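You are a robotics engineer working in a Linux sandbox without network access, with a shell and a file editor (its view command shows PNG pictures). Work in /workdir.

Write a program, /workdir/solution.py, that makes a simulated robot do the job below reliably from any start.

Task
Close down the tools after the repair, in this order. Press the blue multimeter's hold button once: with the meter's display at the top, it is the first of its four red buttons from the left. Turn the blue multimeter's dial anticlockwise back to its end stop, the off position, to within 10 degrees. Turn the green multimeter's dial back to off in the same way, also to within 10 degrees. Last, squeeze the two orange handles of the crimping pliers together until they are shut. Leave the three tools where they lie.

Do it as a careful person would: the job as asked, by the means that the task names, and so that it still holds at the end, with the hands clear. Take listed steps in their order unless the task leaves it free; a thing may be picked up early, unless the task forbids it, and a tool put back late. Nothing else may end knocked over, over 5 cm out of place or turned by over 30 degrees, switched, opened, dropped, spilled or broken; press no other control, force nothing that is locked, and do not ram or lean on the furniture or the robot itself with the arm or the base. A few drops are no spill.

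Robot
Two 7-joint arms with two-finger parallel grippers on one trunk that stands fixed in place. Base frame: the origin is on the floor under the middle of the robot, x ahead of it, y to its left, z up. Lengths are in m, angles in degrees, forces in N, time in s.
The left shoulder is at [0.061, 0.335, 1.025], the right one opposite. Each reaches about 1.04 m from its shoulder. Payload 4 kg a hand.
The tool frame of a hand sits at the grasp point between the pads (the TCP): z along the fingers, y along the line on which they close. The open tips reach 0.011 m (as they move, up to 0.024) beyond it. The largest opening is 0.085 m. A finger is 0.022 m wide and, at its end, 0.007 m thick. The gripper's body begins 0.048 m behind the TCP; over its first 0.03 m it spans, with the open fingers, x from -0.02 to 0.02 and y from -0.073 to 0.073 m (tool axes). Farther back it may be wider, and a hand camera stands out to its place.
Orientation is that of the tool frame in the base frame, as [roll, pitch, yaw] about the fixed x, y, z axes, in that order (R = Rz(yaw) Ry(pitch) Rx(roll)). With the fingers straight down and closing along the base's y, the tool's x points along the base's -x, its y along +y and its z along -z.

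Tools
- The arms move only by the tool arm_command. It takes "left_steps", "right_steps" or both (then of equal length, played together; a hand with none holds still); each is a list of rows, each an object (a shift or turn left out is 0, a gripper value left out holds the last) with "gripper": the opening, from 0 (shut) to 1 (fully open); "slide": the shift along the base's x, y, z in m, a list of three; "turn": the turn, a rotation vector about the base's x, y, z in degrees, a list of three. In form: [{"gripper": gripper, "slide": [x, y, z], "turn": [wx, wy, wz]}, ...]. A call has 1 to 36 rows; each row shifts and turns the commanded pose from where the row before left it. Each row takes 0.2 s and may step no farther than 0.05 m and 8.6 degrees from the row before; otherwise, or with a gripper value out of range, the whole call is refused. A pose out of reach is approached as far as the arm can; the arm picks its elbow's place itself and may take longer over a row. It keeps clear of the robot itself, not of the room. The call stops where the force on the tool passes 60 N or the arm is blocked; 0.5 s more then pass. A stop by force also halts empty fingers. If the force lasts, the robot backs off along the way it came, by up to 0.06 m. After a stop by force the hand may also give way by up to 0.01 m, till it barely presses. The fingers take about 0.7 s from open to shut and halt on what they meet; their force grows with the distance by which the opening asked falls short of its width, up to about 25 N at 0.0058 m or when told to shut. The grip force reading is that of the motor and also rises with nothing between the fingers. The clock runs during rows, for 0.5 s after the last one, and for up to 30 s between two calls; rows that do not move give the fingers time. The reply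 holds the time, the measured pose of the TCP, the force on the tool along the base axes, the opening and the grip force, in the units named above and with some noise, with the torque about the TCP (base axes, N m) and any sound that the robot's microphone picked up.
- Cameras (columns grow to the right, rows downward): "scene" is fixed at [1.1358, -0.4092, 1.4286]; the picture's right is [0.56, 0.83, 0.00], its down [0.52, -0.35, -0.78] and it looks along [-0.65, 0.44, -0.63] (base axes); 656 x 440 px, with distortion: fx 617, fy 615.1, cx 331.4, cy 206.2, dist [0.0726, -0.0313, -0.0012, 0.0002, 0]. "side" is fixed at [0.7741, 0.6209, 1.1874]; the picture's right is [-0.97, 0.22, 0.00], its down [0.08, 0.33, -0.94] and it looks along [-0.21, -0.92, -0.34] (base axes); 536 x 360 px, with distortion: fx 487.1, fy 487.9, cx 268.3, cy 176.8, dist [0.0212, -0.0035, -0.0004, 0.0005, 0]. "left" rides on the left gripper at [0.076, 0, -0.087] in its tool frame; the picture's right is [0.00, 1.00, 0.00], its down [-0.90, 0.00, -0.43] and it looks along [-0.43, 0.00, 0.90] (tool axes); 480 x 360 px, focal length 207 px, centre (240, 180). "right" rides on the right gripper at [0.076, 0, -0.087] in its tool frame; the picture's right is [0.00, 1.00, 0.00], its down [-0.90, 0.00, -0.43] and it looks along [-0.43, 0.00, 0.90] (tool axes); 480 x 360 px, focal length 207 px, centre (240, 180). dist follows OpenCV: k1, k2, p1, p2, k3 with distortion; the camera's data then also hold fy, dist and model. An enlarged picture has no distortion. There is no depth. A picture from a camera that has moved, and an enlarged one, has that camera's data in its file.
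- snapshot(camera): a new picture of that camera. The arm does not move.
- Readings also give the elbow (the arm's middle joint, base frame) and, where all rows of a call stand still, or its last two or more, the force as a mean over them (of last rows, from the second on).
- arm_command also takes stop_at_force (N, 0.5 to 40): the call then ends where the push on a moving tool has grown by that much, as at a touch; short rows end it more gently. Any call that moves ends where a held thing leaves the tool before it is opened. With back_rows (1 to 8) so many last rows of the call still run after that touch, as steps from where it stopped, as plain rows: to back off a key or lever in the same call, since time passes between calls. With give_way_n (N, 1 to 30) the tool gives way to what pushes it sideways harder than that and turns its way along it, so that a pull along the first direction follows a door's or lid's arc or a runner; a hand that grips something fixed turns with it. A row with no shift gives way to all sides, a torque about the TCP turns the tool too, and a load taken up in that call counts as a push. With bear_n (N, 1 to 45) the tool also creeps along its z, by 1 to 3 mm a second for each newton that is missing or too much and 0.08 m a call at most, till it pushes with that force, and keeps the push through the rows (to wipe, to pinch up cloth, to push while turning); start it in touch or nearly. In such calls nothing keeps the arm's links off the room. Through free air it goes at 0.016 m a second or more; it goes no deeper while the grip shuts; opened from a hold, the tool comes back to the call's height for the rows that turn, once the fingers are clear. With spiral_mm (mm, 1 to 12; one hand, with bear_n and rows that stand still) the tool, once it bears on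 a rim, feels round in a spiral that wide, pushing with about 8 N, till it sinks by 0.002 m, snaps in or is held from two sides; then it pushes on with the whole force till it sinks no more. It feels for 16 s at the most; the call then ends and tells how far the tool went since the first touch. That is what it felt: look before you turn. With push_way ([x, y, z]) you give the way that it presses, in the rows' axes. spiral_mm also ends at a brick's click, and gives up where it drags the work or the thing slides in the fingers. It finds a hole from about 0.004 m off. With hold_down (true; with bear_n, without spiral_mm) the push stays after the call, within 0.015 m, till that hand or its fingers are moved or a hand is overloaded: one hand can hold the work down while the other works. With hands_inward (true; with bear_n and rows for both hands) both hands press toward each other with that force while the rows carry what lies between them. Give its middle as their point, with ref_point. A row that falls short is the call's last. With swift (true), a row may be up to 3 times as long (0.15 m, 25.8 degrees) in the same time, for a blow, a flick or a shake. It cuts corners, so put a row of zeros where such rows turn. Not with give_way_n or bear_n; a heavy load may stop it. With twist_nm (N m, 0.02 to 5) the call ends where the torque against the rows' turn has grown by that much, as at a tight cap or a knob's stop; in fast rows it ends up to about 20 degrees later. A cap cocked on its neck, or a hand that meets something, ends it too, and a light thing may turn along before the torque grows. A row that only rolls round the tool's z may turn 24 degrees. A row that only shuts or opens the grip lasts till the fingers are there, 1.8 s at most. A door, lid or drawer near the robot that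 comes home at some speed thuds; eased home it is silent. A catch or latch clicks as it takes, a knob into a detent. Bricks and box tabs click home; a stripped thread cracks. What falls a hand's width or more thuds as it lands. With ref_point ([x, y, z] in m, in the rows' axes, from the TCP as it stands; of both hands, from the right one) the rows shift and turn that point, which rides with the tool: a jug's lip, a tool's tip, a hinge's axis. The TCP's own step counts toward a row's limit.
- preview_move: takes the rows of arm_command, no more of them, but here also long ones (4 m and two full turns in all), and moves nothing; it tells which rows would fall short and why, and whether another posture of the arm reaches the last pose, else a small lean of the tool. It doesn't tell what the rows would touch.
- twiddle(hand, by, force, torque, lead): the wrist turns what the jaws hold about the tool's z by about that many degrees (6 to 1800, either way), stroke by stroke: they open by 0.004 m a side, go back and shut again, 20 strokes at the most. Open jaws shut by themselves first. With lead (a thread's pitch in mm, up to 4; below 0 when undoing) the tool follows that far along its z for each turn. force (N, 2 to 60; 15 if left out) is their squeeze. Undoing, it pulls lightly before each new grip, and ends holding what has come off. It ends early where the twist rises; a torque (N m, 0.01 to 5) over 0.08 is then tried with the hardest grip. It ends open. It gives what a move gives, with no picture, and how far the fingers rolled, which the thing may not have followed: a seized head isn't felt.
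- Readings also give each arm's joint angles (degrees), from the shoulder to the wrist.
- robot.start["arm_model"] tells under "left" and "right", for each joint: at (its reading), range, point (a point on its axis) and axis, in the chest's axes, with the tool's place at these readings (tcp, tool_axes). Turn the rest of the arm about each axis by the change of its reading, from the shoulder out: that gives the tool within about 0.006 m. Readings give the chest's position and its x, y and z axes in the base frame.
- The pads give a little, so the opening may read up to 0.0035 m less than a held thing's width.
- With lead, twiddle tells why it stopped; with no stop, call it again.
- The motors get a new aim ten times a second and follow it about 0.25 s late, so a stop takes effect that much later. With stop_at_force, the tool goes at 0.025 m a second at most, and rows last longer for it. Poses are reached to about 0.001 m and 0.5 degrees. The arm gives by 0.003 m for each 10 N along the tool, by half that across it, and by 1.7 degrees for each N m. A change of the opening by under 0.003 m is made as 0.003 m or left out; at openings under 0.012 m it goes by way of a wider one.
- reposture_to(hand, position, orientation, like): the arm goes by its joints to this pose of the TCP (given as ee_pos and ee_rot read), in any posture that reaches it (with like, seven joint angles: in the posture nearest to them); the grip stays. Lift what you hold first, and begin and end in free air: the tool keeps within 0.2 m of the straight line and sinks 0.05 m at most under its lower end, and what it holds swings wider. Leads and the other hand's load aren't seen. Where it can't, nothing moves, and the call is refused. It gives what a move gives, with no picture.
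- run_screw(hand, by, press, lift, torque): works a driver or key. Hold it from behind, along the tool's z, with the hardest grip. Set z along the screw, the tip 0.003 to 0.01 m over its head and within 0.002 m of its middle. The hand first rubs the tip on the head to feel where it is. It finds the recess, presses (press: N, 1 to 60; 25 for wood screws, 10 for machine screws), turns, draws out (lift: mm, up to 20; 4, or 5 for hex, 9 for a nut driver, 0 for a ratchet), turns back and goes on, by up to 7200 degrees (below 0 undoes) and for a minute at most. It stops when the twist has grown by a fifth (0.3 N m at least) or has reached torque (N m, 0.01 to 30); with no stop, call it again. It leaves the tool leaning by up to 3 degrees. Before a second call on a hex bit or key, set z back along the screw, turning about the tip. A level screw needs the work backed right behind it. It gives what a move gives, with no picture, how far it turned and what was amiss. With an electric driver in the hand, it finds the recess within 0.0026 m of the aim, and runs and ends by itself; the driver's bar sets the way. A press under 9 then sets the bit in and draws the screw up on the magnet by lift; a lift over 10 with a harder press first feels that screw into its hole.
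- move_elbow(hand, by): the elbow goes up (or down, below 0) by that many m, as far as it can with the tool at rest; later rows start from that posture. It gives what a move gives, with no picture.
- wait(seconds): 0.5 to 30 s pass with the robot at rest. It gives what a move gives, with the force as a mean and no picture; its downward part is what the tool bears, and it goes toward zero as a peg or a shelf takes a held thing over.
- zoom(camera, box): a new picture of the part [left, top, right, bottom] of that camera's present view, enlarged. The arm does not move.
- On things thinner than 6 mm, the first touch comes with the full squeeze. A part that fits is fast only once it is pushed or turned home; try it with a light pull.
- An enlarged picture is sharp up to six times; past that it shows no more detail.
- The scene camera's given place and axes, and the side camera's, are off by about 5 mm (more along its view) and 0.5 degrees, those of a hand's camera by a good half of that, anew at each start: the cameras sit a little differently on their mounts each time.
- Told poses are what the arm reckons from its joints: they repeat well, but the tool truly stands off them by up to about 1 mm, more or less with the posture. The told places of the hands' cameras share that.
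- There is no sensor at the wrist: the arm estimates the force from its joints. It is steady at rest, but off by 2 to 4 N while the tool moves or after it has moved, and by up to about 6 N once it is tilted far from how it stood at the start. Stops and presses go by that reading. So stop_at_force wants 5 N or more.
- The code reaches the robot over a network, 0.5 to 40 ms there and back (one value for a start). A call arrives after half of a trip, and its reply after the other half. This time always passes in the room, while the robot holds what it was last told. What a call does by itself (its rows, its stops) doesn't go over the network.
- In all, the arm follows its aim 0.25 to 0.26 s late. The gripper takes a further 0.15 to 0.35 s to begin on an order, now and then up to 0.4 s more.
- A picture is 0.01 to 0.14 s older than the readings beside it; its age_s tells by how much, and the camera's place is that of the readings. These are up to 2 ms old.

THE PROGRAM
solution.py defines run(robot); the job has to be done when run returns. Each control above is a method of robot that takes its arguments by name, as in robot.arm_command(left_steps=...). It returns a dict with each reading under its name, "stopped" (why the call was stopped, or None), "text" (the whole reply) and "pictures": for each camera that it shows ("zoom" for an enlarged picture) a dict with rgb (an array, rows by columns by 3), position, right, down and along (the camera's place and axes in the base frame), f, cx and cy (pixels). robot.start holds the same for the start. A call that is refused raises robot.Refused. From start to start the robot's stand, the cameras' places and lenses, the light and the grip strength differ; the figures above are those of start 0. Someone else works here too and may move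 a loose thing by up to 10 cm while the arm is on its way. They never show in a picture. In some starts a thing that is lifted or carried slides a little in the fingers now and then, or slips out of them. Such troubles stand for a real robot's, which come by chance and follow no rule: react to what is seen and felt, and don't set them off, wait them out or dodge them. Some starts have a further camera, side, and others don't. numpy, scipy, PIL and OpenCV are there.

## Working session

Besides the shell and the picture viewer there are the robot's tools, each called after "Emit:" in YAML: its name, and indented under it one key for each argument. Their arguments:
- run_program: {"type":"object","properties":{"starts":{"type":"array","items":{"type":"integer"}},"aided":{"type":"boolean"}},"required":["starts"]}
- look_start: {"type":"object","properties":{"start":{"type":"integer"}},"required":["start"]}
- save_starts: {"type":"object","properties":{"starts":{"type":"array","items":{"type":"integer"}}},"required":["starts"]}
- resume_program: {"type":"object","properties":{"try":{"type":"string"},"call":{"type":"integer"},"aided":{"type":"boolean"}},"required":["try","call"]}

Start 0 reads:
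time_s: 0.0
left_ee_pos: [0.4475, 0.1039, 1.0715]
left_ee_rot: [-179.9, 0.1, 180.0]
left_contact_force: [0.0, 0.0, 0.0]
left_moment: [0.0, 0.0, 0.0]
left_width: 0.085
left_finger_force: 0.0
left_joint angles: [13.6, 20.9, -24.5, 78.1, 8.5, 82.8, 142.2]
left_elbow: [0.205, 0.3011, 1.419]
right_ee_pos: [0.4514, -0.3026, 1.0278]
right_ee_rot: [179.9, -0.1, 179.9]
right_contact_force: [0.0, 0.0, 0.0]
right_moment: [0.0, 0.0, 0.0]
right_width: 0.085
right_finger_force: 0.1
right_joint angles: [-45.9, 33.8, -80.9, 93.7, 33.6, 81.9, 141.4]
right_elbow: [0.2111, -0.5019, 1.378]
chest position: [-0.0003, 0.0001, 1.0248]
chest axes: [[1.0, -0.0002, 0.0], [0.0002, 1.0, 0.0], [0.0, 0.0, 1.0]]
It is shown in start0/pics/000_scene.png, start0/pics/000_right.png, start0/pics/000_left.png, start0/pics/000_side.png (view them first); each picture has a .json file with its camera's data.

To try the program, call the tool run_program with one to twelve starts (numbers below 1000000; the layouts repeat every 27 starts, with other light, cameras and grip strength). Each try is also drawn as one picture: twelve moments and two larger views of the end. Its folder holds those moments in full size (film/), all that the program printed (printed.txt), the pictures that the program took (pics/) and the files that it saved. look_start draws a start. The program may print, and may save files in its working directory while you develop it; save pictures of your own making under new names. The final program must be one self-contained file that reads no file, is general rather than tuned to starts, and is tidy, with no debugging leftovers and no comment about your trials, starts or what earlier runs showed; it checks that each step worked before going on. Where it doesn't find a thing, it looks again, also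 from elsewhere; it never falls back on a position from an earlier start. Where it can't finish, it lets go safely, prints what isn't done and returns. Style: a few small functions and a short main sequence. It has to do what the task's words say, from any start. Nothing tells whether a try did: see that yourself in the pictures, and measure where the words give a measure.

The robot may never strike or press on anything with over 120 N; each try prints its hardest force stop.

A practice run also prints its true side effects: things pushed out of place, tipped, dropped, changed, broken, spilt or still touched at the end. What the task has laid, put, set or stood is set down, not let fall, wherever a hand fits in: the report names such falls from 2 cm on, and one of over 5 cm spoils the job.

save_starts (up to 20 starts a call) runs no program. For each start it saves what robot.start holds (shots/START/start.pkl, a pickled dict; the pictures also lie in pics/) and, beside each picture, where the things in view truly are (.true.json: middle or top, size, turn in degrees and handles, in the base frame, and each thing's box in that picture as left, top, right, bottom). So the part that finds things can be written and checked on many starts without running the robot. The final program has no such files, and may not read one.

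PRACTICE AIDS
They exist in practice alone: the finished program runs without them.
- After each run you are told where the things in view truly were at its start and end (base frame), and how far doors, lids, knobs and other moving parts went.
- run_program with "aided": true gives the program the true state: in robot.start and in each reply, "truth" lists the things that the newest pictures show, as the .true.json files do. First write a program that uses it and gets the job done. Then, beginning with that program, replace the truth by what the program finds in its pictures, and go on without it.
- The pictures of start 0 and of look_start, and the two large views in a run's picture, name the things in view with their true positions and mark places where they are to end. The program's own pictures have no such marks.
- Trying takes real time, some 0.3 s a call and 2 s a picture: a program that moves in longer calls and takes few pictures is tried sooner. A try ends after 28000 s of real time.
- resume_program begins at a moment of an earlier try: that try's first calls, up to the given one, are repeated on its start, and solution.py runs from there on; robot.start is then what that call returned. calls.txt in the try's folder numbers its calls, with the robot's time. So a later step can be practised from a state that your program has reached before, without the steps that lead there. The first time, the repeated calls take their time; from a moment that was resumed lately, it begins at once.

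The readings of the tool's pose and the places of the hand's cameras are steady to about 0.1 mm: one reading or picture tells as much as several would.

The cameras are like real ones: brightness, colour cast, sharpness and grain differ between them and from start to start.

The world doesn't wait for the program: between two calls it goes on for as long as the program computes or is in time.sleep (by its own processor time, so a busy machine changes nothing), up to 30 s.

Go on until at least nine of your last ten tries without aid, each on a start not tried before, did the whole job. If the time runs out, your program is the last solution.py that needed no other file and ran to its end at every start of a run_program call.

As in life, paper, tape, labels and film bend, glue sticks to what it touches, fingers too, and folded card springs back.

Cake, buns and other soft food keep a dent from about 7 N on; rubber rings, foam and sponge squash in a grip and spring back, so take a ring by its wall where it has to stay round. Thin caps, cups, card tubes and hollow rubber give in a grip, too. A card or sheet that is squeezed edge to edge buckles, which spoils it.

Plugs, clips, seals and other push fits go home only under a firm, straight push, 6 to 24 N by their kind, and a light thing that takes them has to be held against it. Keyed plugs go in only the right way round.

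```bash
cd /workdir && ls -laR . | head -50 && cat start0/pics/*.json && nproc && free -g && python3 -c "import cv2, scipy, numpy; print(cv2.__version__, scipy.__version__, numpy.__version__)"
```

```text
.:
total 16
drwxr-xr-x  4 agent agent 4096 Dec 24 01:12 .
drwxr-xr-x 22 root  root  4096 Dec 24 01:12 ..
drwxr-xr-x  2 agent agent 4096 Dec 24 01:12 pics
drwxr-xr-x  3 agent agent 4096 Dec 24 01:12 start0

./pics:
total 8
drwxr-xr-x 2 agent agent 4096 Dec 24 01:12 .
drwxr-xr-x 4 agent agent 4096 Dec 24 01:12 ..

./start0:
total 12
drwxr-xr-x 3 agent agent 4096 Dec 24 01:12 .
drwxr-xr-x 4 agent agent 4096 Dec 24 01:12 ..
drwxr-xr-x 2 agent agent 4096 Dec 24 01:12 pics

./start0/pics:
total 1208
drwxr-xr-x 2 agent agent   4096 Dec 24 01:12 .
drwxr-xr-x 3 agent agent   4096 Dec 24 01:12 ..
-rw-r--r-- 1 agent agent    197 Jan  1  1970 000_left.json
-rw-r--r-- 1 agent agent 239561 Jan  1  1970 000_left.png
-rw-r--r-- 1 agent agent    194 Jan  1  1970 000_right.json
-rw-r--r-- 1 agent agent 255460 Jan  1  1970 000_right.png
-rw-r--r-- 1 agent agent    275 Jan  1  1970 000_scene.json
-rw-r--r-- 1 agent agent 425140 Jan  1  1970 000_scene.png
-rw-r--r-- 1 agent agent    274 Jan  1  1970 000_side.json
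-rw-r--r-- 1 agent agent 285296 Jan  1  1970 000_side.png
{"position": [0.3718, 0.1059, 1.1585], "right": [0.0019, 1.0, -0.0011], "down": [0.9023, -0.0013, 0.4312], "along": [0.4312, -0.0018, -0.9023], "f": 206.9, "cx": 240.0, "cy": 180.0, "age_s": 0.026}{"position": [0.3746, -0.3023, 1.1146], "right": [0.0033, 1.0, 0.0023], "down": [0.903, -0.0039, 0.4296], "along": [0.4296, 0.0007, -0.903], "f": 206.9, "cx": 240.0, "cy": 180.0, "age_s": 0.025}{"position": [1.1358, -0.4092, 1.4286], "right": [0.5592, 0.829, 0.0], "down": [0.5192, -0.3502, -0.7796], "along": [-0.6463, 0.436, -0.6262], "f": 617.0, "cx": 331.4, "cy": 206.2, "fy": 615.1, "dist": [0.0726, -0.0313, -0.0012, 0.0002, 0], "model": "radial", "age_s": 0.022}{"position": [0.7741, 0.6209, 1.1874], "right": [-0.975, 0.222, 0.0], "down": [0.0759, 0.3335, -0.9397], "along": [-0.2086, -0.9162, -0.342], "f": 487.1, "cx": 268.3, "cy": 176.8, "fy": 487.9, "dist": [0.0212, -0.0035, -0.0004, 0.0005, 0], "model": "radial", "age_s": 0.049}2
               total        used        free      shared  buff/cache   available
Mem:               3           0           3           0           0           3
Swap:              0           0           0
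4.12.0 1.16.1 2.3.5
```

View /workdir/start0/pics/000_scene.png

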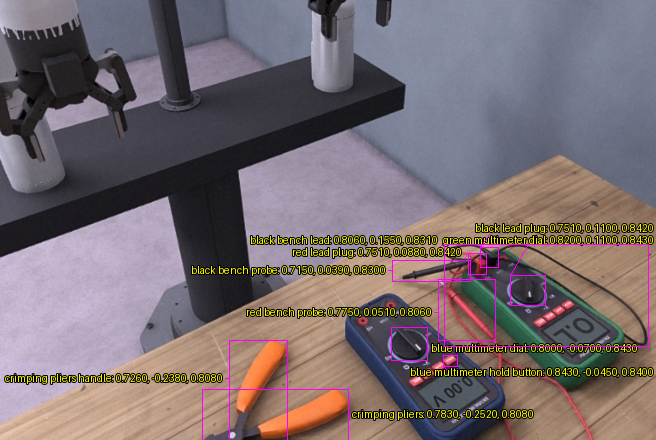

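View /workdir/start0/pics/000_right.png

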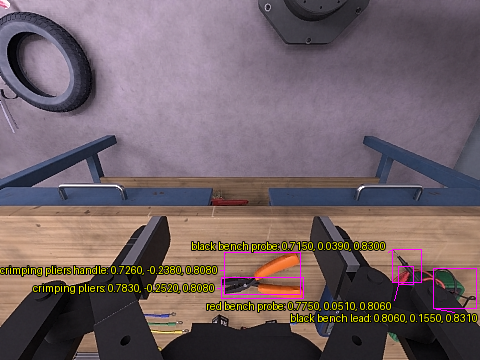

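View /workdir/start0/pics/000_left.png

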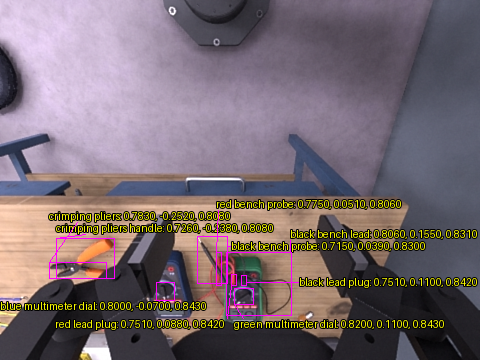

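View /workdir/start0/pics/000_side.png

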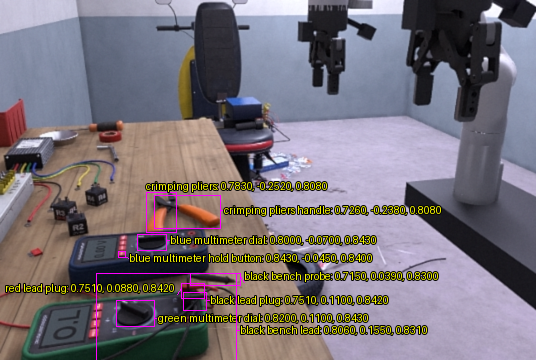

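Emit:
save_starts:
  starts: [0,1,2,3,4,5,6,7,8,9,10,11,12,13]

```text
shots/0: start.pkl, pics/000_scene.true.json, pics/000_right.true.json, pics/000_left.true.json, pics/000_side.true.json
shots/1: start.pkl, pics/000_scene.true.json, pics/000_right.true.json, pics/000_left.true.json, pics/000_side.true.json
shots/2: start.pkl, pics/000_scene.true.json, pics/000_right.true.json, pics/000_left.true.json, pics/000_side.true.json
shots/3: start.pkl, pics/000_scene.true.json, pics/000_right.true.json, pics/000_left.true.json, pics/000_side.true.json
shots/4: start.pkl, pics/000_scene.true.json, pics/000_right.true.json, pics/000_left.true.json, pics/000_side.true.json
shots/5: start.pkl, pics/000_scene.true.json, pics/000_right.true.json, pics/000_left.true.json, pics/000_side.true.json
shots/6: start.pkl, pics/000_scene.true.json, pics/000_right.true.json, pics/000_left.true.json, pics/000_side.true.json
shots/7: start.pkl, pics/000_scene.true.json, pics/000_right.true.json, pics/000_left.true.json, pics/000_side.true.json
shots/8: start.pkl, pics/000_scene.true.json, pics/000_right.true.json, pics/000_left.true.json, pics/000_side.true.json
shots/9: start.pkl, pics/000_scene.true.json, pics/000_right.true.json, pics/000_left.true.json, pics/000_side.true.json
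shots/10: start.pkl, pics/000_scene.true.json, pics/000_right.true.json, pics/000_left.true.json, pics/000_side.true.json
shots/11: start.pkl, pics/000_scene.true.json, pics/000_right.true.json, pics/000_left.true.json, pics/000_side.true.json
shots/12: start.pkl, pics/000_scene.true.json, pics/000_right.true.json, pics/000_left.true.json, pics/000_side.true.json
shots/13: start.pkl, pics/000_scene.true.json, pics/000_right.true.json, pics/000_left.true.json, pics/000_side.true.json
```

```bash
cd /workdir && ls shots/0 shots/0/pics && cat shots/0/pics/000_scene.true.json && python3 -c "
import pickle
d=pickle.load(open('shots/0/start.pkl','rb'))
for k,v in d.items():
    if k!='pictures': print(k, v)
    else:
        for c,p in v.items(): print(c, {a:(b if a!='rgb' else b.shape) for a,b in p.items()})
"
```

```text
shots/0:
pics
start.pkl

shots/0/pics:
000_left.json
000_left.png
000_left.true.json
000_right.json
000_right.png
000_right.true.json
000_scene.json
000_scene.png
000_scene.true.json
000_side.json
000_side.png
000_side.true.json
{"time_s": 0.0, "things": [{"name": "blue multimeter hold button", "centre": [0.843, -0.045, 0.84], "moves": "slides", "axis": [0.0, 0.0, -1.0], "now": -0.0, "shut_open": [0.0, 0.002], "box": [443, 355, 457, 366]}, {"name": "blue multimeter dial", "centre": [0.8, -0.07, 0.843], "handles": [[0.8, -0.07, 0.847]], "moves": "turns", "axis": [0.0, 0.0, -1.0], "pivot": [0.8, -0.07, 0.84], "now": 90.0, "shut_open": [0.0, 180.0], "box": [391, 327, 427, 360]}, {"name": "green multimeter dial", "centre": [0.82, 0.11, 0.843], "handles": [[0.82, 0.11, 0.847]], "moves": "turns", "axis": [0.0, 0.0, -1.0], "pivot": [0.82, 0.11, 0.84], "now": 135.0, "shut_open": [0.0, 180.0], "box": [510, 275, 545, 305]}, {"name": "crimping pliers handle", "centre":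 [0.726, -0.238, 0.808], "moves": "turns", "axis": [0.0, 0.0, 1.0], "pivot": [0.77, -0.29, 0.808], "now": 24.0, "shut_open": [0.0, 28.0], "box": [229, 340, 287, 441]}, {"name": "black bench probe", "centre": [0.715, 0.039, 0.83], "size": [0.115, 0.012, 0.01], "yaw": -138.0, "tilt": 52, "foot_top_z": [0.794, 0.867], "box": [392, 260, 470, 281]}, {"name": "black lead plug", "centre": [0.751, 0.11, 0.842], "size": [0.01, 0.027, 0.032], "yaw": -90.0, "tilt": 0, "foot_top_z": [0.826, 0.858], "box": [480, 247, 498, 267]}, {"name": "red lead plug", "centre": [0.751, 0.088, 0.842], "size": [0.01, 0.027, 0.032], "yaw": -90.0, "tilt": 0, "foot_top_z": [0.826, 0.858], "box": [468, 253, 486, 274]}, {"name": "crimping pliers", "centre": [0.783, -0.252, 0.808], "size": [0.18, 0.056, 0.016], "yaw": -90.0, "tilt": 0, "foot_top_z": [0.8, 0.816], "box": [202, 389, 348, 442]}, {"name": "red bench probe", "centre": [0.775, 0.051, 0.806], "size": [0.115, 0.012, 0.01], "yaw": 175.0, "tilt": 28, "foot_top_z": [0.796, 0.815], "box": [438, 279, 495, 340]}, {"name": "black bench lead", "centre": [0.806, 0.155, 0.831], "corners": [[0.941, 0.18, 0.812], [0.903, 0.229, 0.802], [0.697, 0.089, 0.831], [0.715, 0.073, 0.839]], "top_z": 0.87, "box": [444, 244, 648, 346]}]}stopped None
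text time_s: 0.0
left_ee_pos: [0.4475, 0.1039, 1.0715]
left_ee_rot: [-179.9, 0.1, 180.0]
left_contact_force: [0.0, 0.0, 0.0]
left_moment: [0.0, 0.0, 0.0]
left_width: 0.085
left_finger_force: 0.0
left_joint angles: [13.6, 20.9, -24.5, 78.1, 8.5, 82.8, 142.2]
left_elbow: [0.205, 0.3011, 1.419]
right_ee_pos: [0.4514, -0.3026, 1.0278]
right_ee_rot: [179.9, -0.1, 179.9]
right_contact_force: [0.0, 0.0, 0.0]
right_moment: [0.0, 0.0, 0.0]
right_width: 0.085
right_finger_force: 0.1
right_joint angles: [-45.9, 33.8, -80.9, 93.7, 33.6, 81.9, 141.4]
right_elbow: [0.2111, -0.5019, 1.378]
chest position: [-0.0003, 0.0001, 1.0248]
chest axes: [[1.0, -0.0002, 0.0], [0.0002, 1.0, 0.0], [0.0, 0.0, 1.0]]
time_s 0.0
left_ee_pos [0.4475, 0.1039, 1.0715]
left_ee_rot [-179.9, 0.1, 180.0]
left_contact_force [0.0, 0.0, 0.0]
left_moment [0.0, 0.0, 0.0]
left_width 0.085
left_finger_force 0.0
left_joint angles [13.6, 20.9, -24.5, 78.1, 8.5, 82.8, 142.2]
left_elbow [0.205, 0.3011, 1.419]
right_ee_pos [0.4514, -0.3026, 1.0278]
right_ee_rot [179.9, -0.1, 179.9]
right_contact_force [0.0, 0.0, 0.0]
right_moment [0.0, 0.0, 0.0]
right_width 0.085
right_finger_force 0.1
right_joint angles [-45.9, 33.8, -80.9, 93.7, 33.6, 81.9, 141.4]
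right_elbow [0.2111, -0.5019, 1.378]
chest position [-0.0003, 0.0001, 1.0248]
chest axes [[1.0, -0.0002, 0.0], [0.0002, 1.0, 0.0], [0.0, 0.0, 1.0]]
scene {'position': array([ 1.1358, -0.4092,  1.4286]), 'right': array([0.5592, 0.829 , 0.    ]), 'down': array([ 0.5192, -0.3502, -0.7796]), 'along': array([-0.6463,  0.436 , -0.6262]), 'f': 617.0, 'cx': 331.4, 'cy': 206.2, 'fy': 615.1, 'dist': array([ 0.0726, -0.0313, -0.0012,  0.0002,  0.    ]), 'model': 'radial', 'age_s': 0.022, 'rgb': (440, 656, 3)}
right {'position': array([ 0.3746, -0.3023,  1.1146]), 'right': array([0.0033, 1.    , 0.0023]), 'down': array([ 0.903 , -0.0039,  0.4296]), 'along': array([ 4.296e-01,  7.000e-04, -9.030e-01]), 'f': 206.9, 'cx': 240.0, 'cy': 180.0, 'age_s': 0.025, 'rgb': (360, 480, 3)}
left {'position': array([0.3718, 0.1059, 1.1585]), 'right': array([ 0.0019,  1.    , -0.0011]), 'down': array([ 0.9023, -0.0013,  0.4312]), 'along': array([ 0.4312, -0.0018, -0.9023]), 'f': 206.9, 'cx': 240.0, 'cy': 180.0, 'age_s': 0.026, 'rgb': (360, 480, 3)}
side {'position': array([0.7741, 0.6209, 1.1874]), 'right': array([-0.975,  0.222,  0.   ]), 'down': array([ 0.0759,  0.3335, -0.9397]), 'along': array([-0.2086, -0.9162, -0.342 ]), 'f': 487.1, 'cx': 268.3, 'cy': 176.8, 'fy': 487.9, 'dist': array([ 0.0212, -0.0035, -0.0004,  0.0005,  0.    ]), 'model': 'radial', 'age_s': 0.049, 'rgb': (360, 536, 3)}
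arm_model {'left': {'at': [13.61, 20.86, -24.54, 78.09, 8.52, 82.77, 142.22], 'range': [[-175.0, 175.0], [-126.0, 126.0], [-175.0, 175.0], [2.0, 145.0], [-175.0, 175.0], [-117.0, 117.0], [-175.0, 175.0]], 'point': [[0.06, 0.33, -0.1284], [0.0613, 0.3352, 0.0], [0.1356, 0.3238, 0.1966], [0.2046, 0.3011, 0.3941], [0.3643, 0.1693, 0.3692], [0.4472, 0.1048, 0.3561], [0.4473, 0.1043, 0.1886]], 'axis': [[0.0, 0.0, -1.0], [0.2354, 0.9719, 0.0], [0.346, -0.0838, 0.9345], [0.5913, 0.7928, -0.1479], [0.7842, -0.608, -0.124], [0.6127, 0.7903, -0.0008], [0.001, -0.0018, -1.0]], 'slides': [False, False, False, False, False, False, False], 'tcp': [0.4474, 0.1041, 0.0466], 'tool_axes': [[-1.0, 0.0001, -0.001], [0.0001, 1.0, -0.0018], [0.001, -0.0018, -1.0]]}, 'right': {'at': [-45.94, 33.78, -80.94, 93.65, 33.55, 81.9, 141.39], 'range': [[-175.0, 175.0], [-126.0, 126.0], [-175.0, 175.0], [2.0, 145.0], [-175.0, 175.0], [-117.0, 117.0], [-175.0, 175.0]], 'point': [[0.06, -0.33, -0.1284], [0.0561, -0.3337, 0.0], [0.1329, -0.4222, 0.1749], [0.2113, -0.5018, 0.3532], [0.3698, -0.3688, 0.3275], [0.4517, -0.3033, 0.3126], [0.4515, -0.3028, 0.1452]], 'axis': [[0.0, 0.0, 1.0], [0.7186, 0.6954, 0.0], [-0.3866, 0.3995, -0.8312], [-0.4577, 0.6994, 0.549], [-0.7744, -0.617, 0.1403], [-0.6229, 0.7823, 0.0022], [0.0009, -0.002, 1.0]], 'slides': [False, False, False, False, False, False, False], 'tcp': [0.4513, -0.3025, 0.0031], 'tool_axes': [[-1.0, 0.0015, 0.001], [0.0015, 1.0, 0.002], [-0.0009, 0.002, -1.0]]}}
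```

```bash
cd /workdir && cat > tab.py <<'E'
import pickle,json,glob,sys,os
import numpy as np
from PIL import Image
ss=sorted(int(x) for x in os.listdir('shots'))
for s in ss:
    d=pickle.load(open(f'shots/{s}/start.pkl','rb'))
    T={}
    for f in glob.glob(f'shots/{s}/pics/*.true.json'):
        for t in json.load(open(f))['things']: T[t['name']]=t
    print('---',s,list(d['pictures']), d['left_ee_pos'],d['left_ee_rot'],d['right_ee_pos'],d['right_ee_rot'],d['chest position'], d['pictures']['scene']['position'], d['pictures']['scene']['rgb'].shape, d['pictures']['scene']['f'], d['pictures']['left']['f'],d['pictures']['left']['rgb'].shape)
    for n,t in T.items():
        if 'lead' in n or 'probe' in n: continue
        print('   ',{k:v for k,v in t.items() if k not in('box','moves','handles','tilt')})
E
python3 tab.py; python3 -c "
from PIL import Image
W=Image.new('RGB',(1968,1320))
for s in range(1,10):
    W.paste(Image.open(f'shots/{s}/pics/000_scene.png').resize((656,440)),(656*((s-1)%3),440*((s-1)//3)))
W.save('m.png')"
```

```text
--- 0 ['scene', 'right', 'left', 'side'] [0.4475, 0.1039, 1.0715] [-179.9, 0.1, 180.0] [0.4514, -0.3026, 1.0278] [179.9, -0.1, 179.9] [-0.0003, 0.0001, 1.0248] [ 1.1358 -0.4092  1.4286] (440, 656, 3) 617.0 206.9 (360, 480, 3)
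    {'name': 'blue multimeter hold button', 'centre': [0.843, -0.045, 0.84], 'axis': [0.0, 0.0, -1.0], 'now': -0.0, 'shut_open': [0.0, 0.002]}
    {'name': 'blue multimeter dial', 'centre': [0.8, -0.07, 0.843], 'axis': [0.0, 0.0, -1.0], 'pivot': [0.8, -0.07, 0.84], 'now': 90.0, 'shut_open': [0.0, 180.0]}
    {'name': 'green multimeter dial', 'centre': [0.82, 0.11, 0.843], 'axis': [0.0, 0.0, -1.0], 'pivot': [0.82, 0.11, 0.84], 'now': 135.0, 'shut_open': [0.0, 180.0]}
    {'name': 'crimping pliers handle', 'centre': [0.726, -0.238, 0.808], 'axis': [0.0, 0.0, 1.0], 'pivot': [0.77, -0.29, 0.808], 'now': 24.0, 'shut_open': [0.0, 28.0]}
    {'name': 'crimping pliers', 'centre': [0.783, -0.252, 0.808], 'size': [0.18, 0.056, 0.016], 'yaw': -90.0, 'foot_top_z': [0.8, 0.816]}
--- 1 ['scene', 'right', 'left', 'side'] [0.4399, 0.1328, 1.1014] [-180.0, 0.0, -180.0] [0.4188, -0.1905, 1.0876] [179.9, 0.1, -180.0] [0.0, 0.0, 1.0248] [1.1243 0.3741 1.4211] (440, 656, 3) 508.9 206.9 (360, 480, 3)
    {'name': 'blue multimeter hold button', 'centre': [0.843, 0.055, 0.84], 'axis': [0.0, 0.0, -1.0], 'now': -0.0, 'shut_open': [0.0, 0.002]}
    {'name': 'blue multimeter dial', 'centre': [0.8, 0.03, 0.843], 'axis': [0.0, 0.0, -1.0], 'pivot': [0.8, 0.03, 0.84], 'now': 90.0, 'shut_open': [0.0, 180.0]}
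    {'name': 'green multimeter dial', 'centre': [0.82, 0.21, 0.843], 'axis': [0.0, 0.0, -1.0], 'pivot': [0.82, 0.21, 0.84], 'now': 135.0, 'shut_open': [0.0, 180.0]}
    {'name': 'crimping pliers handle', 'centre': [0.726, -0.138, 0.808], 'axis': [0.0, 0.0, 1.0], 'pivot': [0.77, -0.19, 0.808], 'now': 24.0, 'shut_open': [0.0, 28.0]}
--- 2 ['scene', 'right', 'left', 'side'] [0.4478, 0.1057, 1.1025] [180.0, 0.0, 180.0] [0.3963, -0.2334, 1.0988] [180.0, 0.1, -180.0] [-0.0, 0.0, 1.0248] [ 1.1214 -0.2138  1.5318] (440, 656, 3) 592.5 206.9 (360, 480, 3)
    {'name': 'blue multimeter hold button', 'centre': [0.843, 0.005, 0.84], 'axis': [0.0, 0.0, -1.0], 'now': -0.0, 'shut_open': [0.0, 0.002]}
    {'name': 'blue multimeter dial', 'centre': [0.8, -0.02, 0.843], 'axis': [0.0, 0.0, -1.0], 'pivot': [0.8, -0.02, 0.84], 'now': 90.0, 'shut_open': [0.0, 180.0]}
    {'name': 'green multimeter dial', 'centre': [0.82, 0.16, 0.843], 'axis': [0.0, 0.0, -1.0], 'pivot': [0.82, 0.16, 0.84], 'now': 135.0, 'shut_open': [0.0, 180.0]}
    {'name': 'crimping pliers handle', 'centre': [0.726, -0.188, 0.808], 'axis': [0.0, 0.0, 1.0], 'pivot': [0.77, -0.24, 0.808], 'now': 24.0, 'shut_open': [0.0, 28.0]}
--- 3 ['scene', 'right', 'left', 'side'] [0.4321, 0.1574, 1.0545] [180.0, 0.0, 180.0] [0.4414, -0.3173, 1.111] [180.0, 0.1, -180.0] [0.0, -0.0, 1.0247] [ 1.1928 -0.342   1.4597] (440, 656, 3) 617.0 206.9 (360, 480, 3)
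    {'name': 'blue multimeter hold button', 'centre': [0.843, -0.045, 0.84], 'axis': [0.0, 0.0, -1.0], 'now': -0.0, 'shut_open': [0.0, 0.002]}
    {'name': 'blue multimeter dial', 'centre': [0.8, -0.07, 0.843], 'axis': [0.0, 0.0, -1.0], 'pivot': [0.8, -0.07, 0.84], 'now': 90.0, 'shut_open': [0.0, 180.0]}
    {'name': 'green multimeter dial', 'centre': [0.82, 0.11, 0.843], 'axis': [0.0, 0.0, -1.0], 'pivot': [0.82, 0.11, 0.84], 'now': 135.0, 'shut_open': [0.0, 180.0]}
    {'name': 'crimping pliers handle', 'centre': [0.726, -0.238, 0.808], 'axis': [0.0, 0.0, 1.0], 'pivot': [0.77, -0.29, 0.808], 'now': 24.0, 'shut_open': [0.0, 28.0]}
--- 4 ['scene', 'right', 'left', 'side'] [0.4375, 0.1403, 1.088] [-179.9, 0.1, 180.0] [0.4116, -0.2035, 1.1182] [180.0, 0.0, -180.0] [-0.0001, 0.0002, 1.0248] [1.1154e+00 1.3000e-03 1.5791e+00] (440, 656, 3) 560.3 206.9 (360, 480, 3)
    {'name': 'blue multimeter hold button', 'centre': [0.843, 0.055, 0.84], 'axis': [0.0, 0.0, -1.0], 'now': -0.0, 'shut_open': [0.0, 0.002]}
    {'name': 'blue multimeter dial', 'centre': [0.8, 0.03, 0.843], 'axis': [0.0, 0.0, -1.0], 'pivot': [0.8, 0.03, 0.84], 'now': 90.0, 'shut_open': [0.0, 180.0]}
    {'name': 'green multimeter dial', 'centre': [0.82, 0.21, 0.843], 'axis': [0.0, 0.0, -1.0], 'pivot': [0.82, 0.21, 0.84], 'now': 135.0, 'shut_open': [0.0, 180.0]}
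    {'name': 'crimping pliers handle', 'centre': [0.726, -0.138, 0.808], 'axis': [0.0, 0.0, 1.0], 'pivot': [0.77, -0.19, 0.808], 'now': 24.0, 'shut_open': [0.0, 28.0]}
--- 5 ['scene', 'right', 'left', 'side'] [0.5134, 0.1771, 1.0233] [-180.0, 0.0, 179.9] [0.4598, -0.2895, 1.0984] [179.8, -0.1, 179.5] [-0.0001, 0.0001, 1.0249] [1.1342 0.0476 1.5679] (440, 656, 3) 574.9 206.9 (360, 480, 3)
    {'name': 'blue multimeter hold button', 'centre': [0.843, 0.005, 0.84], 'axis': [0.0, 0.0, -1.0], 'now': -0.0, 'shut_open': [0.0, 0.002]}
    {'name': 'blue multimeter dial', 'centre': [0.8, -0.02, 0.843], 'axis': [0.0, 0.0, -1.0], 'pivot': [0.8, -0.02, 0.84], 'now': 90.0, 'shut_open': [0.0, 180.0]}
    {'name': 'green multimeter dial', 'centre': [0.82, 0.16, 0.843], 'axis': [0.0, 0.0, -1.0], 'pivot': [0.82, 0.16, 0.84], 'now': 135.0, 'shut_open': [0.0, 180.0]}
    {'name': 'crimping pliers handle', 'centre': [0.726, -0.188, 0.808], 'axis': [0.0, 0.0, 1.0], 'pivot': [0.77, -0.24, 0.808], 'now': 24.0, 'shut_open': [0.0, 28.0]}
    {'name': 'green multimeter', 'centre': [0.837, 0.16, 0.819], 'size': [0.101, 0.198, 0.038], 'yaw': -90.0, 'foot_top_z': [0.8, 0.838]}
    {'name': 'green multimeter hold button', 'centre': [0.863, 0.185, 0.84], 'axis': [0.0, 0.0, -1.0], 'now': -0.0, 'shut_open': [0.0, 0.002]}
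    {'name': 'green multimeter light button', 'centre': [0.863, 0.168, 0.84], 'axis': [0.0, 0.0, -1.0], 'now': -0.0, 'shut_open': [0.0, 0.002]}
    {'name': 'green multimeter max button', 'centre': [0.863, 0.151, 0.84], 'axis': [0.0, 0.0, -1.0], 'now': -0.0, 'shut_open': [0.0, 0.002]}
    {'name': 'green multimeter rel button', 'centre': [0.863, 0.135, 0.84], 'axis': [0.0, 0.0, -1.0], 'now': -0.0, 'shut_open': [0.0, 0.002]}
    {'name': 'blue multimeter', 'centre': [0.817, -0.02, 0.819], 'size': [0.101, 0.198, 0.038], 'yaw': -90.0, 'foot_top_z': [0.8, 0.838]}
    {'name': 'blue multimeter light button', 'centre': [0.843, -0.012, 0.84], 'axis': [0.0, 0.0, -1.0], 'now': -0.0, 'shut_open': [0.0, 0.002]}
--- 6 ['scene', 'right', 'left', 'side'] [0.521, 0.1543, 1.0383] [-180.0, 0.0, 179.9] [0.463, -0.2843, 1.0704] [180.0, 0.1, -180.0] [-0.0001, -0.0001, 1.0248] [ 1.236  -0.1184  1.445 ] (440, 656, 3) 617.0 206.9 (360, 480, 3)
    {'name': 'blue multimeter hold button', 'centre': [0.843, -0.045, 0.84], 'axis': [0.0, 0.0, -1.0], 'now': -0.0, 'shut_open': [0.0, 0.002]}
    {'name': 'blue multimeter dial', 'centre': [0.8, -0.07, 0.843], 'axis': [0.0, 0.0, -1.0], 'pivot': [0.8, -0.07, 0.84], 'now': 90.0, 'shut_open': [0.0, 180.0]}
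    {'name': 'green multimeter dial', 'centre': [0.82, 0.11, 0.843], 'axis': [0.0, 0.0, -1.0], 'pivot': [0.82, 0.11, 0.84], 'now': 135.0, 'shut_open': [0.0, 180.0]}
    {'name': 'crimping pliers handle', 'centre': [0.726, -0.238, 0.808], 'axis': [0.0, 0.0, 1.0], 'pivot': [0.77, -0.29, 0.808], 'now': 24.0, 'shut_open': [0.0, 28.0]}
    {'name': 'green multimeter', 'centre': [0.837, 0.11, 0.819], 'size': [0.101, 0.198, 0.038], 'yaw': -90.0, 'foot_top_z': [0.8, 0.838]}
    {'name': 'green multimeter hold button', 'centre': [0.863, 0.135, 0.84], 'axis': [0.0, 0.0, -1.0], 'now': -0.0, 'shut_open': [0.0, 0.002]}
    {'name': 'green multimeter light button', 'centre': [0.863, 0.118, 0.84], 'axis': [0.0, 0.0, -1.0], 'now': -0.0, 'shut_open': [0.0, 0.002]}
    {'name': 'green multimeter max button', 'centre': [0.863, 0.101, 0.84], 'axis': [0.0, 0.0, -1.0], 'now': -0.0, 'shut_open': [0.0, 0.002]}
    {'name': 'green multimeter rel button', 'centre': [0.863, 0.085, 0.84], 'axis': [0.0, 0.0, -1.0], 'now': -0.0, 'shut_open': [0.0, 0.002]}
    {'name': 'crimping pliers', 'centre': [0.783, -0.252, 0.808], 'size': [0.18, 0.056, 0.016], 'yaw': -90.0, 'foot_top_z': [0.8, 0.816]}
--- 7 ['scene', 'right', 'left', 'side'] [0.4343, 0.1517, 1.0903] [180.0, -0.1, -180.0] [0.4253, -0.1744, 1.1182] [179.9, 0.1, 180.0] [0.0002, 0.0002, 1.0248] [0.8753 0.6357 1.3544] (440, 656, 3) 545.6 206.9 (360, 480, 3)
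    {'name': 'blue multimeter hold button', 'centre': [0.843, 0.055, 0.84], 'axis': [0.0, 0.0, -1.0], 'now': -0.0, 'shut_open': [0.0, 0.002]}
    {'name': 'blue multimeter dial', 'centre': [0.8, 0.03, 0.843], 'axis': [0.0, 0.0, -1.0], 'pivot': [0.8, 0.03, 0.84], 'now': 90.0, 'shut_open': [0.0, 180.0]}
    {'name': 'green multimeter dial', 'centre': [0.82, 0.21, 0.843], 'axis': [0.0, 0.0, -1.0], 'pivot': [0.82, 0.21, 0.84], 'now': 135.0, 'shut_open': [0.0, 180.0]}
    {'name': 'crimping pliers handle', 'centre': [0.726, -0.138, 0.808], 'axis': [0.0, 0.0, 1.0], 'pivot': [0.77, -0.19, 0.808], 'now': 24.0, 'shut_open': [0.0, 28.0]}
--- 8 ['scene', 'right', 'left', 'side'] [0.4324, 0.1572, 1.055] [-180.0, 0.0, 180.0] [0.3923, -0.2403, 1.1199] [179.9, 0.1, 179.9] [0.0, 0.0, 1.0247] [1.2051 0.2535 1.4092] (440, 656, 3) 516.2 206.9 (360, 480, 3)
    {'name': 'blue multimeter hold button', 'centre': [0.843, 0.005, 0.84], 'axis': [0.0, 0.0, -1.0], 'now': -0.0, 'shut_open': [0.0, 0.002]}
    {'name': 'blue multimeter dial', 'centre': [0.8, -0.02, 0.843], 'axis': [0.0, 0.0, -1.0], 'pivot': [0.8, -0.02, 0.84], 'now': 90.0, 'shut_open': [0.0, 180.0]}
    {'name': 'green multimeter dial', 'centre': [0.82, 0.16, 0.843], 'axis': [0.0, 0.0, -1.0], 'pivot': [0.82, 0.16, 0.84], 'now': 135.0, 'shut_open': [0.0, 180.0]}
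    {'name': 'crimping pliers handle', 'centre': [0.726, -0.188, 0.808], 'axis': [0.0, 0.0, 1.0], 'pivot': [0.77, -0.24, 0.808], 'now': 24.0, 'shut_open': [0.0, 28.0]}
--- 9 ['scene', 'right', 'left', 'side'] [0.4392, 0.1373, 1.0442] [179.9, 0.0, 180.0] [0.4055, -0.2172, 1.0996] [179.9, 0.1, 180.0] [0.0002, 0.0002, 1.0248] [0.6183 0.4428 1.5386] (440, 656, 3) 617.0 206.9 (360, 480, 3)
    {'name': 'blue multimeter hold button', 'centre': [0.843, -0.045, 0.84], 'axis': [0.0, 0.0, -1.0], 'now': -0.0, 'shut_open': [0.0, 0.002]}
    {'name': 'blue multimeter dial', 'centre': [0.8, -0.07, 0.843], 'axis': [0.0, 0.0, -1.0], 'pivot': [0.8, -0.07, 0.84], 'now': 90.0, 'shut_open': [0.0, 180.0]}
    {'name': 'green multimeter dial', 'centre': [0.82, 0.11, 0.843], 'axis': [0.0, 0.0, -1.0], 'pivot': [0.82, 0.11, 0.84], 'now': 135.0, 'shut_open': [0.0, 180.0]}
    {'name': 'crimping pliers handle', 'centre': [0.726, -0.238, 0.808], 'axis': [0.0, 0.0, 1.0], 'pivot': [0.77, -0.29, 0.808], 'now': 24.0, 'shut_open': [0.0, 28.0]}
--- 10 ['scene', 'right', 'left', 'side'] [0.4191, 0.1897, 1.0756] [-180.0, 0.0, -179.8] [0.4341, -0.1489, 1.0497] [180.0, 0.0, 180.0] [0.0, -0.0002, 1.0248] [ 0.7636 -0.4909  1.4761] (440, 656, 3) 586.5 206.9 (360, 480, 3)
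    {'name': 'blue multimeter hold button', 'centre': [0.843, 0.055, 0.84], 'axis': [0.0, 0.0, -1.0], 'now': -0.0, 'shut_open': [0.0, 0.002]}
    {'name': 'blue multimeter dial', 'centre': [0.8, 0.03, 0.843], 'axis': [0.0, 0.0, -1.0], 'pivot': [0.8, 0.03, 0.84], 'now': 90.0, 'shut_open': [0.0, 180.0]}
    {'name': 'green multimeter dial', 'centre': [0.82, 0.21, 0.843], 'axis': [0.0, 0.0, -1.0], 'pivot': [0.82, 0.21, 0.84], 'now': 135.0, 'shut_open': [0.0, 180.0]}
    {'name': 'crimping pliers handle', 'centre': [0.726, -0.138, 0.808], 'axis': [0.0, 0.0, 1.0], 'pivot': [0.77, -0.19, 0.808], 'now': 24.0, 'shut_open': [0.0, 28.0]}
    {'name': 'crimping pliers', 'centre': [0.783, -0.152, 0.808], 'size': [0.18, 0.056, 0.016], 'yaw': -90.0, 'foot_top_z': [0.8, 0.816]}
--- 11 ['scene', 'right', 'left', 'side'] [0.4231, 0.1797, 1.1166] [179.9, 0.0, 180.0] [0.4851, -0.2456, 1.0255] [180.0, 0.1, -180.0] [0.0001, -0.0, 1.0248] [ 1.1604 -0.2014  1.5189] (440, 656, 3) 564.7 206.9 (360, 480, 3)
    {'name': 'blue multimeter hold button', 'centre': [0.843, 0.005, 0.84], 'axis': [0.0, 0.0, -1.0], 'now': -0.0, 'shut_open': [0.0, 0.002]}
    {'name': 'blue multimeter dial', 'centre': [0.8, -0.02, 0.843], 'axis': [0.0, 0.0, -1.0], 'pivot': [0.8, -0.02, 0.84], 'now': 90.0, 'shut_open': [0.0, 180.0]}
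    {'name': 'green multimeter dial', 'centre': [0.82, 0.16, 0.843], 'axis': [0.0, 0.0, -1.0], 'pivot': [0.82, 0.16, 0.84], 'now': 135.0, 'shut_open': [0.0, 180.0]}
    {'name': 'crimping pliers handle', 'centre': [0.726, -0.188, 0.808], 'axis': [0.0, 0.0, 1.0], 'pivot': [0.77, -0.24, 0.808], 'now': 24.0, 'shut_open': [0.0, 28.0]}
    {'name': 'crimping pliers', 'centre': [0.783, -0.202, 0.808], 'size': [0.18, 0.056, 0.016], 'yaw': -90.0, 'foot_top_z': [0.8, 0.816]}
--- 12 ['scene', 'right', 'left', 'side'] [0.4503, 0.0933, 1.1223] [-180.0, 0.0, -180.0] [0.4133, -0.2009, 1.0848] [179.9, 0.0, 180.0] [0.0001, 0.0002, 1.0248] [1.1465 0.2076 1.4222] (440, 656, 3) 522.7 206.9 (360, 480, 3)
    {'name': 'blue multimeter hold button', 'centre': [0.843, -0.045, 0.84], 'axis': [0.0, 0.0, -1.0], 'now': -0.0, 'shut_open': [0.0, 0.002]}
    {'name': 'blue multimeter dial', 'centre': [0.8, -0.07, 0.843], 'axis': [0.0, 0.0, -1.0], 'pivot': [0.8, -0.07, 0.84], 'now': 90.0, 'shut_open': [0.0, 180.0]}
    {'name': 'green multimeter dial', 'centre': [0.82, 0.11, 0.843], 'axis': [0.0, 0.0, -1.0], 'pivot': [0.82, 0.11, 0.84], 'now': 135.0, 'shut_open': [0.0, 180.0]}
    {'name': 'crimping pliers handle', 'centre': [0.726, -0.238, 0.808], 'axis': [0.0, 0.0, 1.0], 'pivot': [0.77, -0.29, 0.808], 'now': 24.0, 'shut_open': [0.0, 28.0]}
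--- 13 ['scene', 'right', 'left', 'side'] [0.4155, 0.1974, 1.1026] [180.0, 0.1, -179.9] [0.5056, -0.1996, 1.0533] [180.0, 0.0, -180.0] [0.0, 0.0001, 1.0246] [ 0.8633 -0.5272  1.4633] (440, 656, 3) 579.7 206.9 (360, 480, 3)
    {'name': 'blue multimeter hold button', 'centre': [0.843, 0.055, 0.84], 'axis': [0.0, 0.0, -1.0], 'now': -0.0, 'shut_open': [0.0, 0.002]}
    {'name': 'blue multimeter dial', 'centre': [0.8, 0.03, 0.843], 'axis': [0.0, 0.0, -1.0], 'pivot': [0.8, 0.03, 0.84], 'now': 90.0, 'shut_open': [0.0, 180.0]}
    {'name': 'green multimeter dial', 'centre': [0.82, 0.21, 0.843], 'axis': [0.0, 0.0, -1.0], 'pivot': [0.82, 0.21, 0.84], 'now': 135.0, 'shut_open': [0.0, 180.0]}
    {'name': 'crimping pliers handle', 'centre': [0.726, -0.138, 0.808], 'axis': [0.0, 0.0, 1.0], 'pivot': [0.77, -0.19, 0.808], 'now': 24.0, 'shut_open': [0.0, 28.0]}
    {'name': 'crimping pliers', 'centre': [0.783, -0.152, 0.808], 'size': [0.18, 0.056, 0.016], 'yaw': -90.0, 'foot_top_z': [0.8, 0.816]}
    {'name': 'blue multimeter rel button', 'centre': [0.843, 0.005, 0.84], 'axis': [0.0, 0.0, -1.0], 'now': -0.0, 'shut_open': [0.0, 0.002]}
```

View /workdir/m.png

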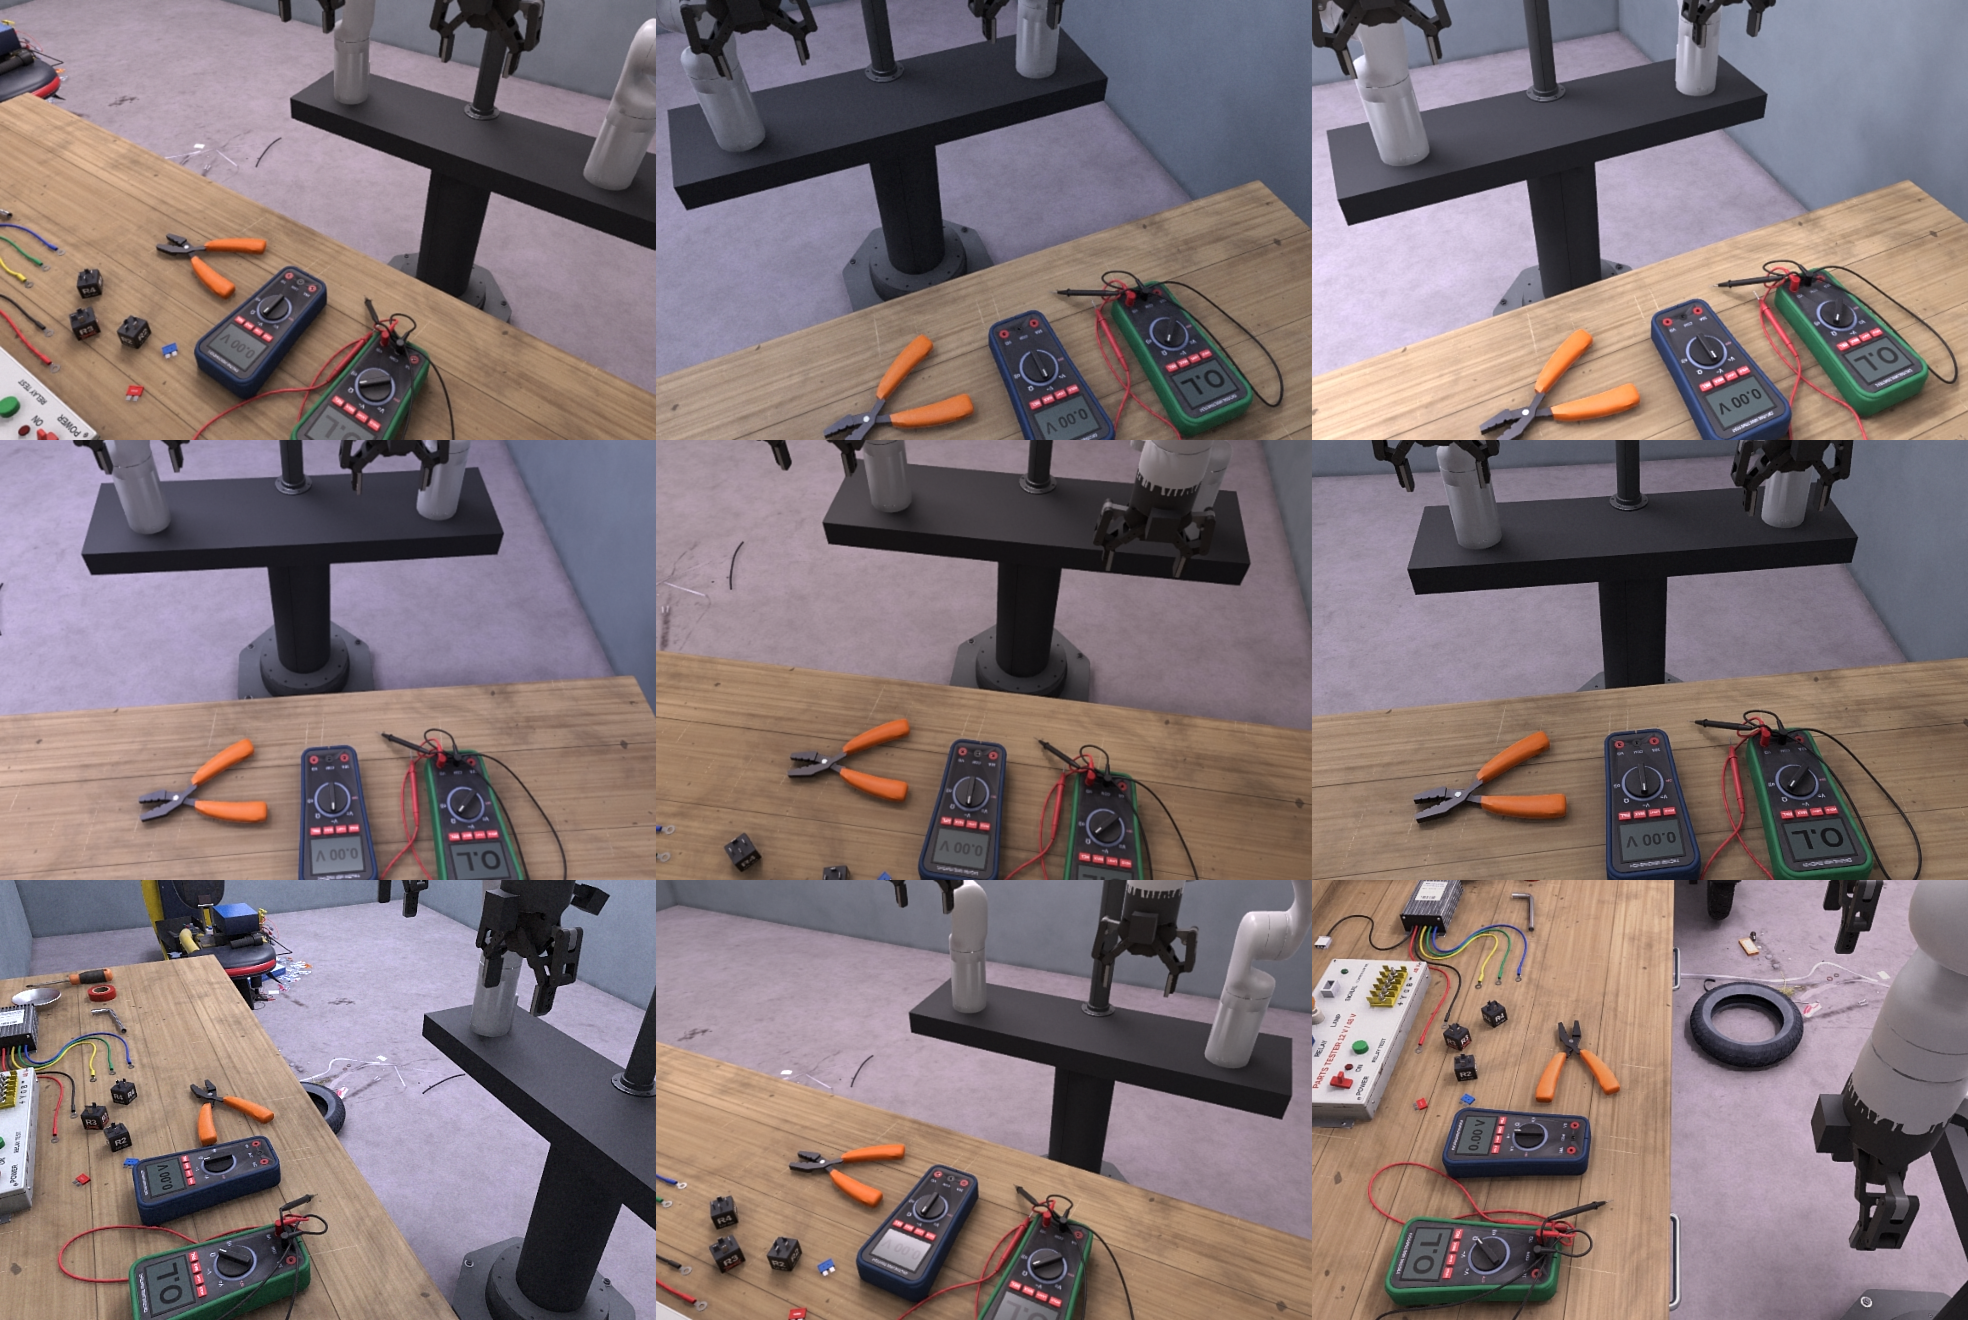

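```bash
cd /workdir && cat > solution.py <<'E'
import numpy as np, pickle
from scipy.spatial.transform import Rotation as Rot

def frame(az, tilt):
    return (Rot.from_euler('z', az, degrees=True)*Rot.from_euler('y', -tilt, degrees=True)*Rot.from_euler('x',180,degrees=True))

def run(robot):
    S={'r':robot.start}
    def pose(h):
        return np.array(S['r'][h+'_ee_pos']), Rot.from_euler('xyz',S['r'][h+'_ee_rot'],degrees=True)
    def go(h,p,R,g=None):
        p0,R0=pose(h)
        d=np.array(p)-p0; w=(R*R0.inv()).as_rotvec(degrees=True)
        n=int(max(1,np.ceil(np.linalg.norm(d)/0.04),np.ceil(np.linalg.norm(w)/8)))
        row={'slide':(d/n).tolist(),'turn':(w/n).tolist()}
        if g is not None: row['gripper']=g
        S['r']=robot.arm_command(**{h+'_steps':[row]*n})
        print(h,p,S['r']['text'],list(S['r']['pictures']))
    pics={}
    def proj(c,p):
        d=np.array(p)-c['position']; z=d@c['along']
        return np.array([c['cx']+c['f']*(d@c['right'])/z,c['cy']+c['f']*(d@c['down'])/z])
    def zoomat(name,cam,c,p,k):
        H,W=c['rgb'].shape[:2]
        u,v=proj(c,p); w,h=W/k/2,H/k/2
        u=np.clip(u,w,W-w); v=np.clip(v,h,H-h)
        r=robot.zoom(camera=cam,box=[int(u-w),int(v-h),int(u+w),int(v+h)])
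        pics[name]=r['pictures']['zoom']; print(name,r['text'],{k:(v if k!='rgb' else v.shape) for k,v in pics[name].items()})
    for h in('left','right'):
        p,R=pose(h)
        for t in (0,10,15,20,25):
            tgt=np.array([0.8,-0.07,0.86])
            r=robot.preview_move(**{h+'_steps':[{'slide':(tgt-p).tolist(),'turn':[0,-t,0]}]})
            print(h,t,r)
    for cam in('scene','side'):
        zoomat(cam+'_dial',cam,robot.start['pictures'][cam],[0.8,-0.07,0.843],6)
        zoomat(cam+'_gdial',cam,robot.start['pictures'][cam],[0.82,0.11,0.843],6)
    p,R=pose('right')
    go('right',p+[0.05,0,0],frame(-90,0))
    go('right',p+[0.1,0,0],frame(0,0))
    go('right',[0.77,-0.07,1.0],frame(15,30))
    r=robot.snapshot(camera='right'); c=pics['top']=r['pictures']['right']; print(r['text'])
    zoomat('top_blue','right',c,[0.817,-0.07,0.84],2)
    zoomat('top_dial','right',c,[0.8,-0.07,0.84],5)
    go('right',[0.77,-0.07,0.92],frame(15,30),0)
    r=robot.snapshot(camera='right'); c=pics['low']=r['pictures']['right']
    zoomat('low_dial','right',c,[0.81,-0.07,0.84],2.5)
    for cam in('scene','side'):
        zoomat(cam+'_tip',cam,robot.start['pictures'][cam],[0.77,-0.07,0.94],3)
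    go('right',[0.74,-0.24,0.95],frame(0,25.5),1)
    r=robot.snapshot(camera='right'); c=pics['pl']=r['pictures']['right']
    zoomat('pl_z','right',c,[0.77,-0.25,0.81],2)
    pickle.dump(pics,open('pics.pkl','wb'))
E
```

```text
(no output)
```

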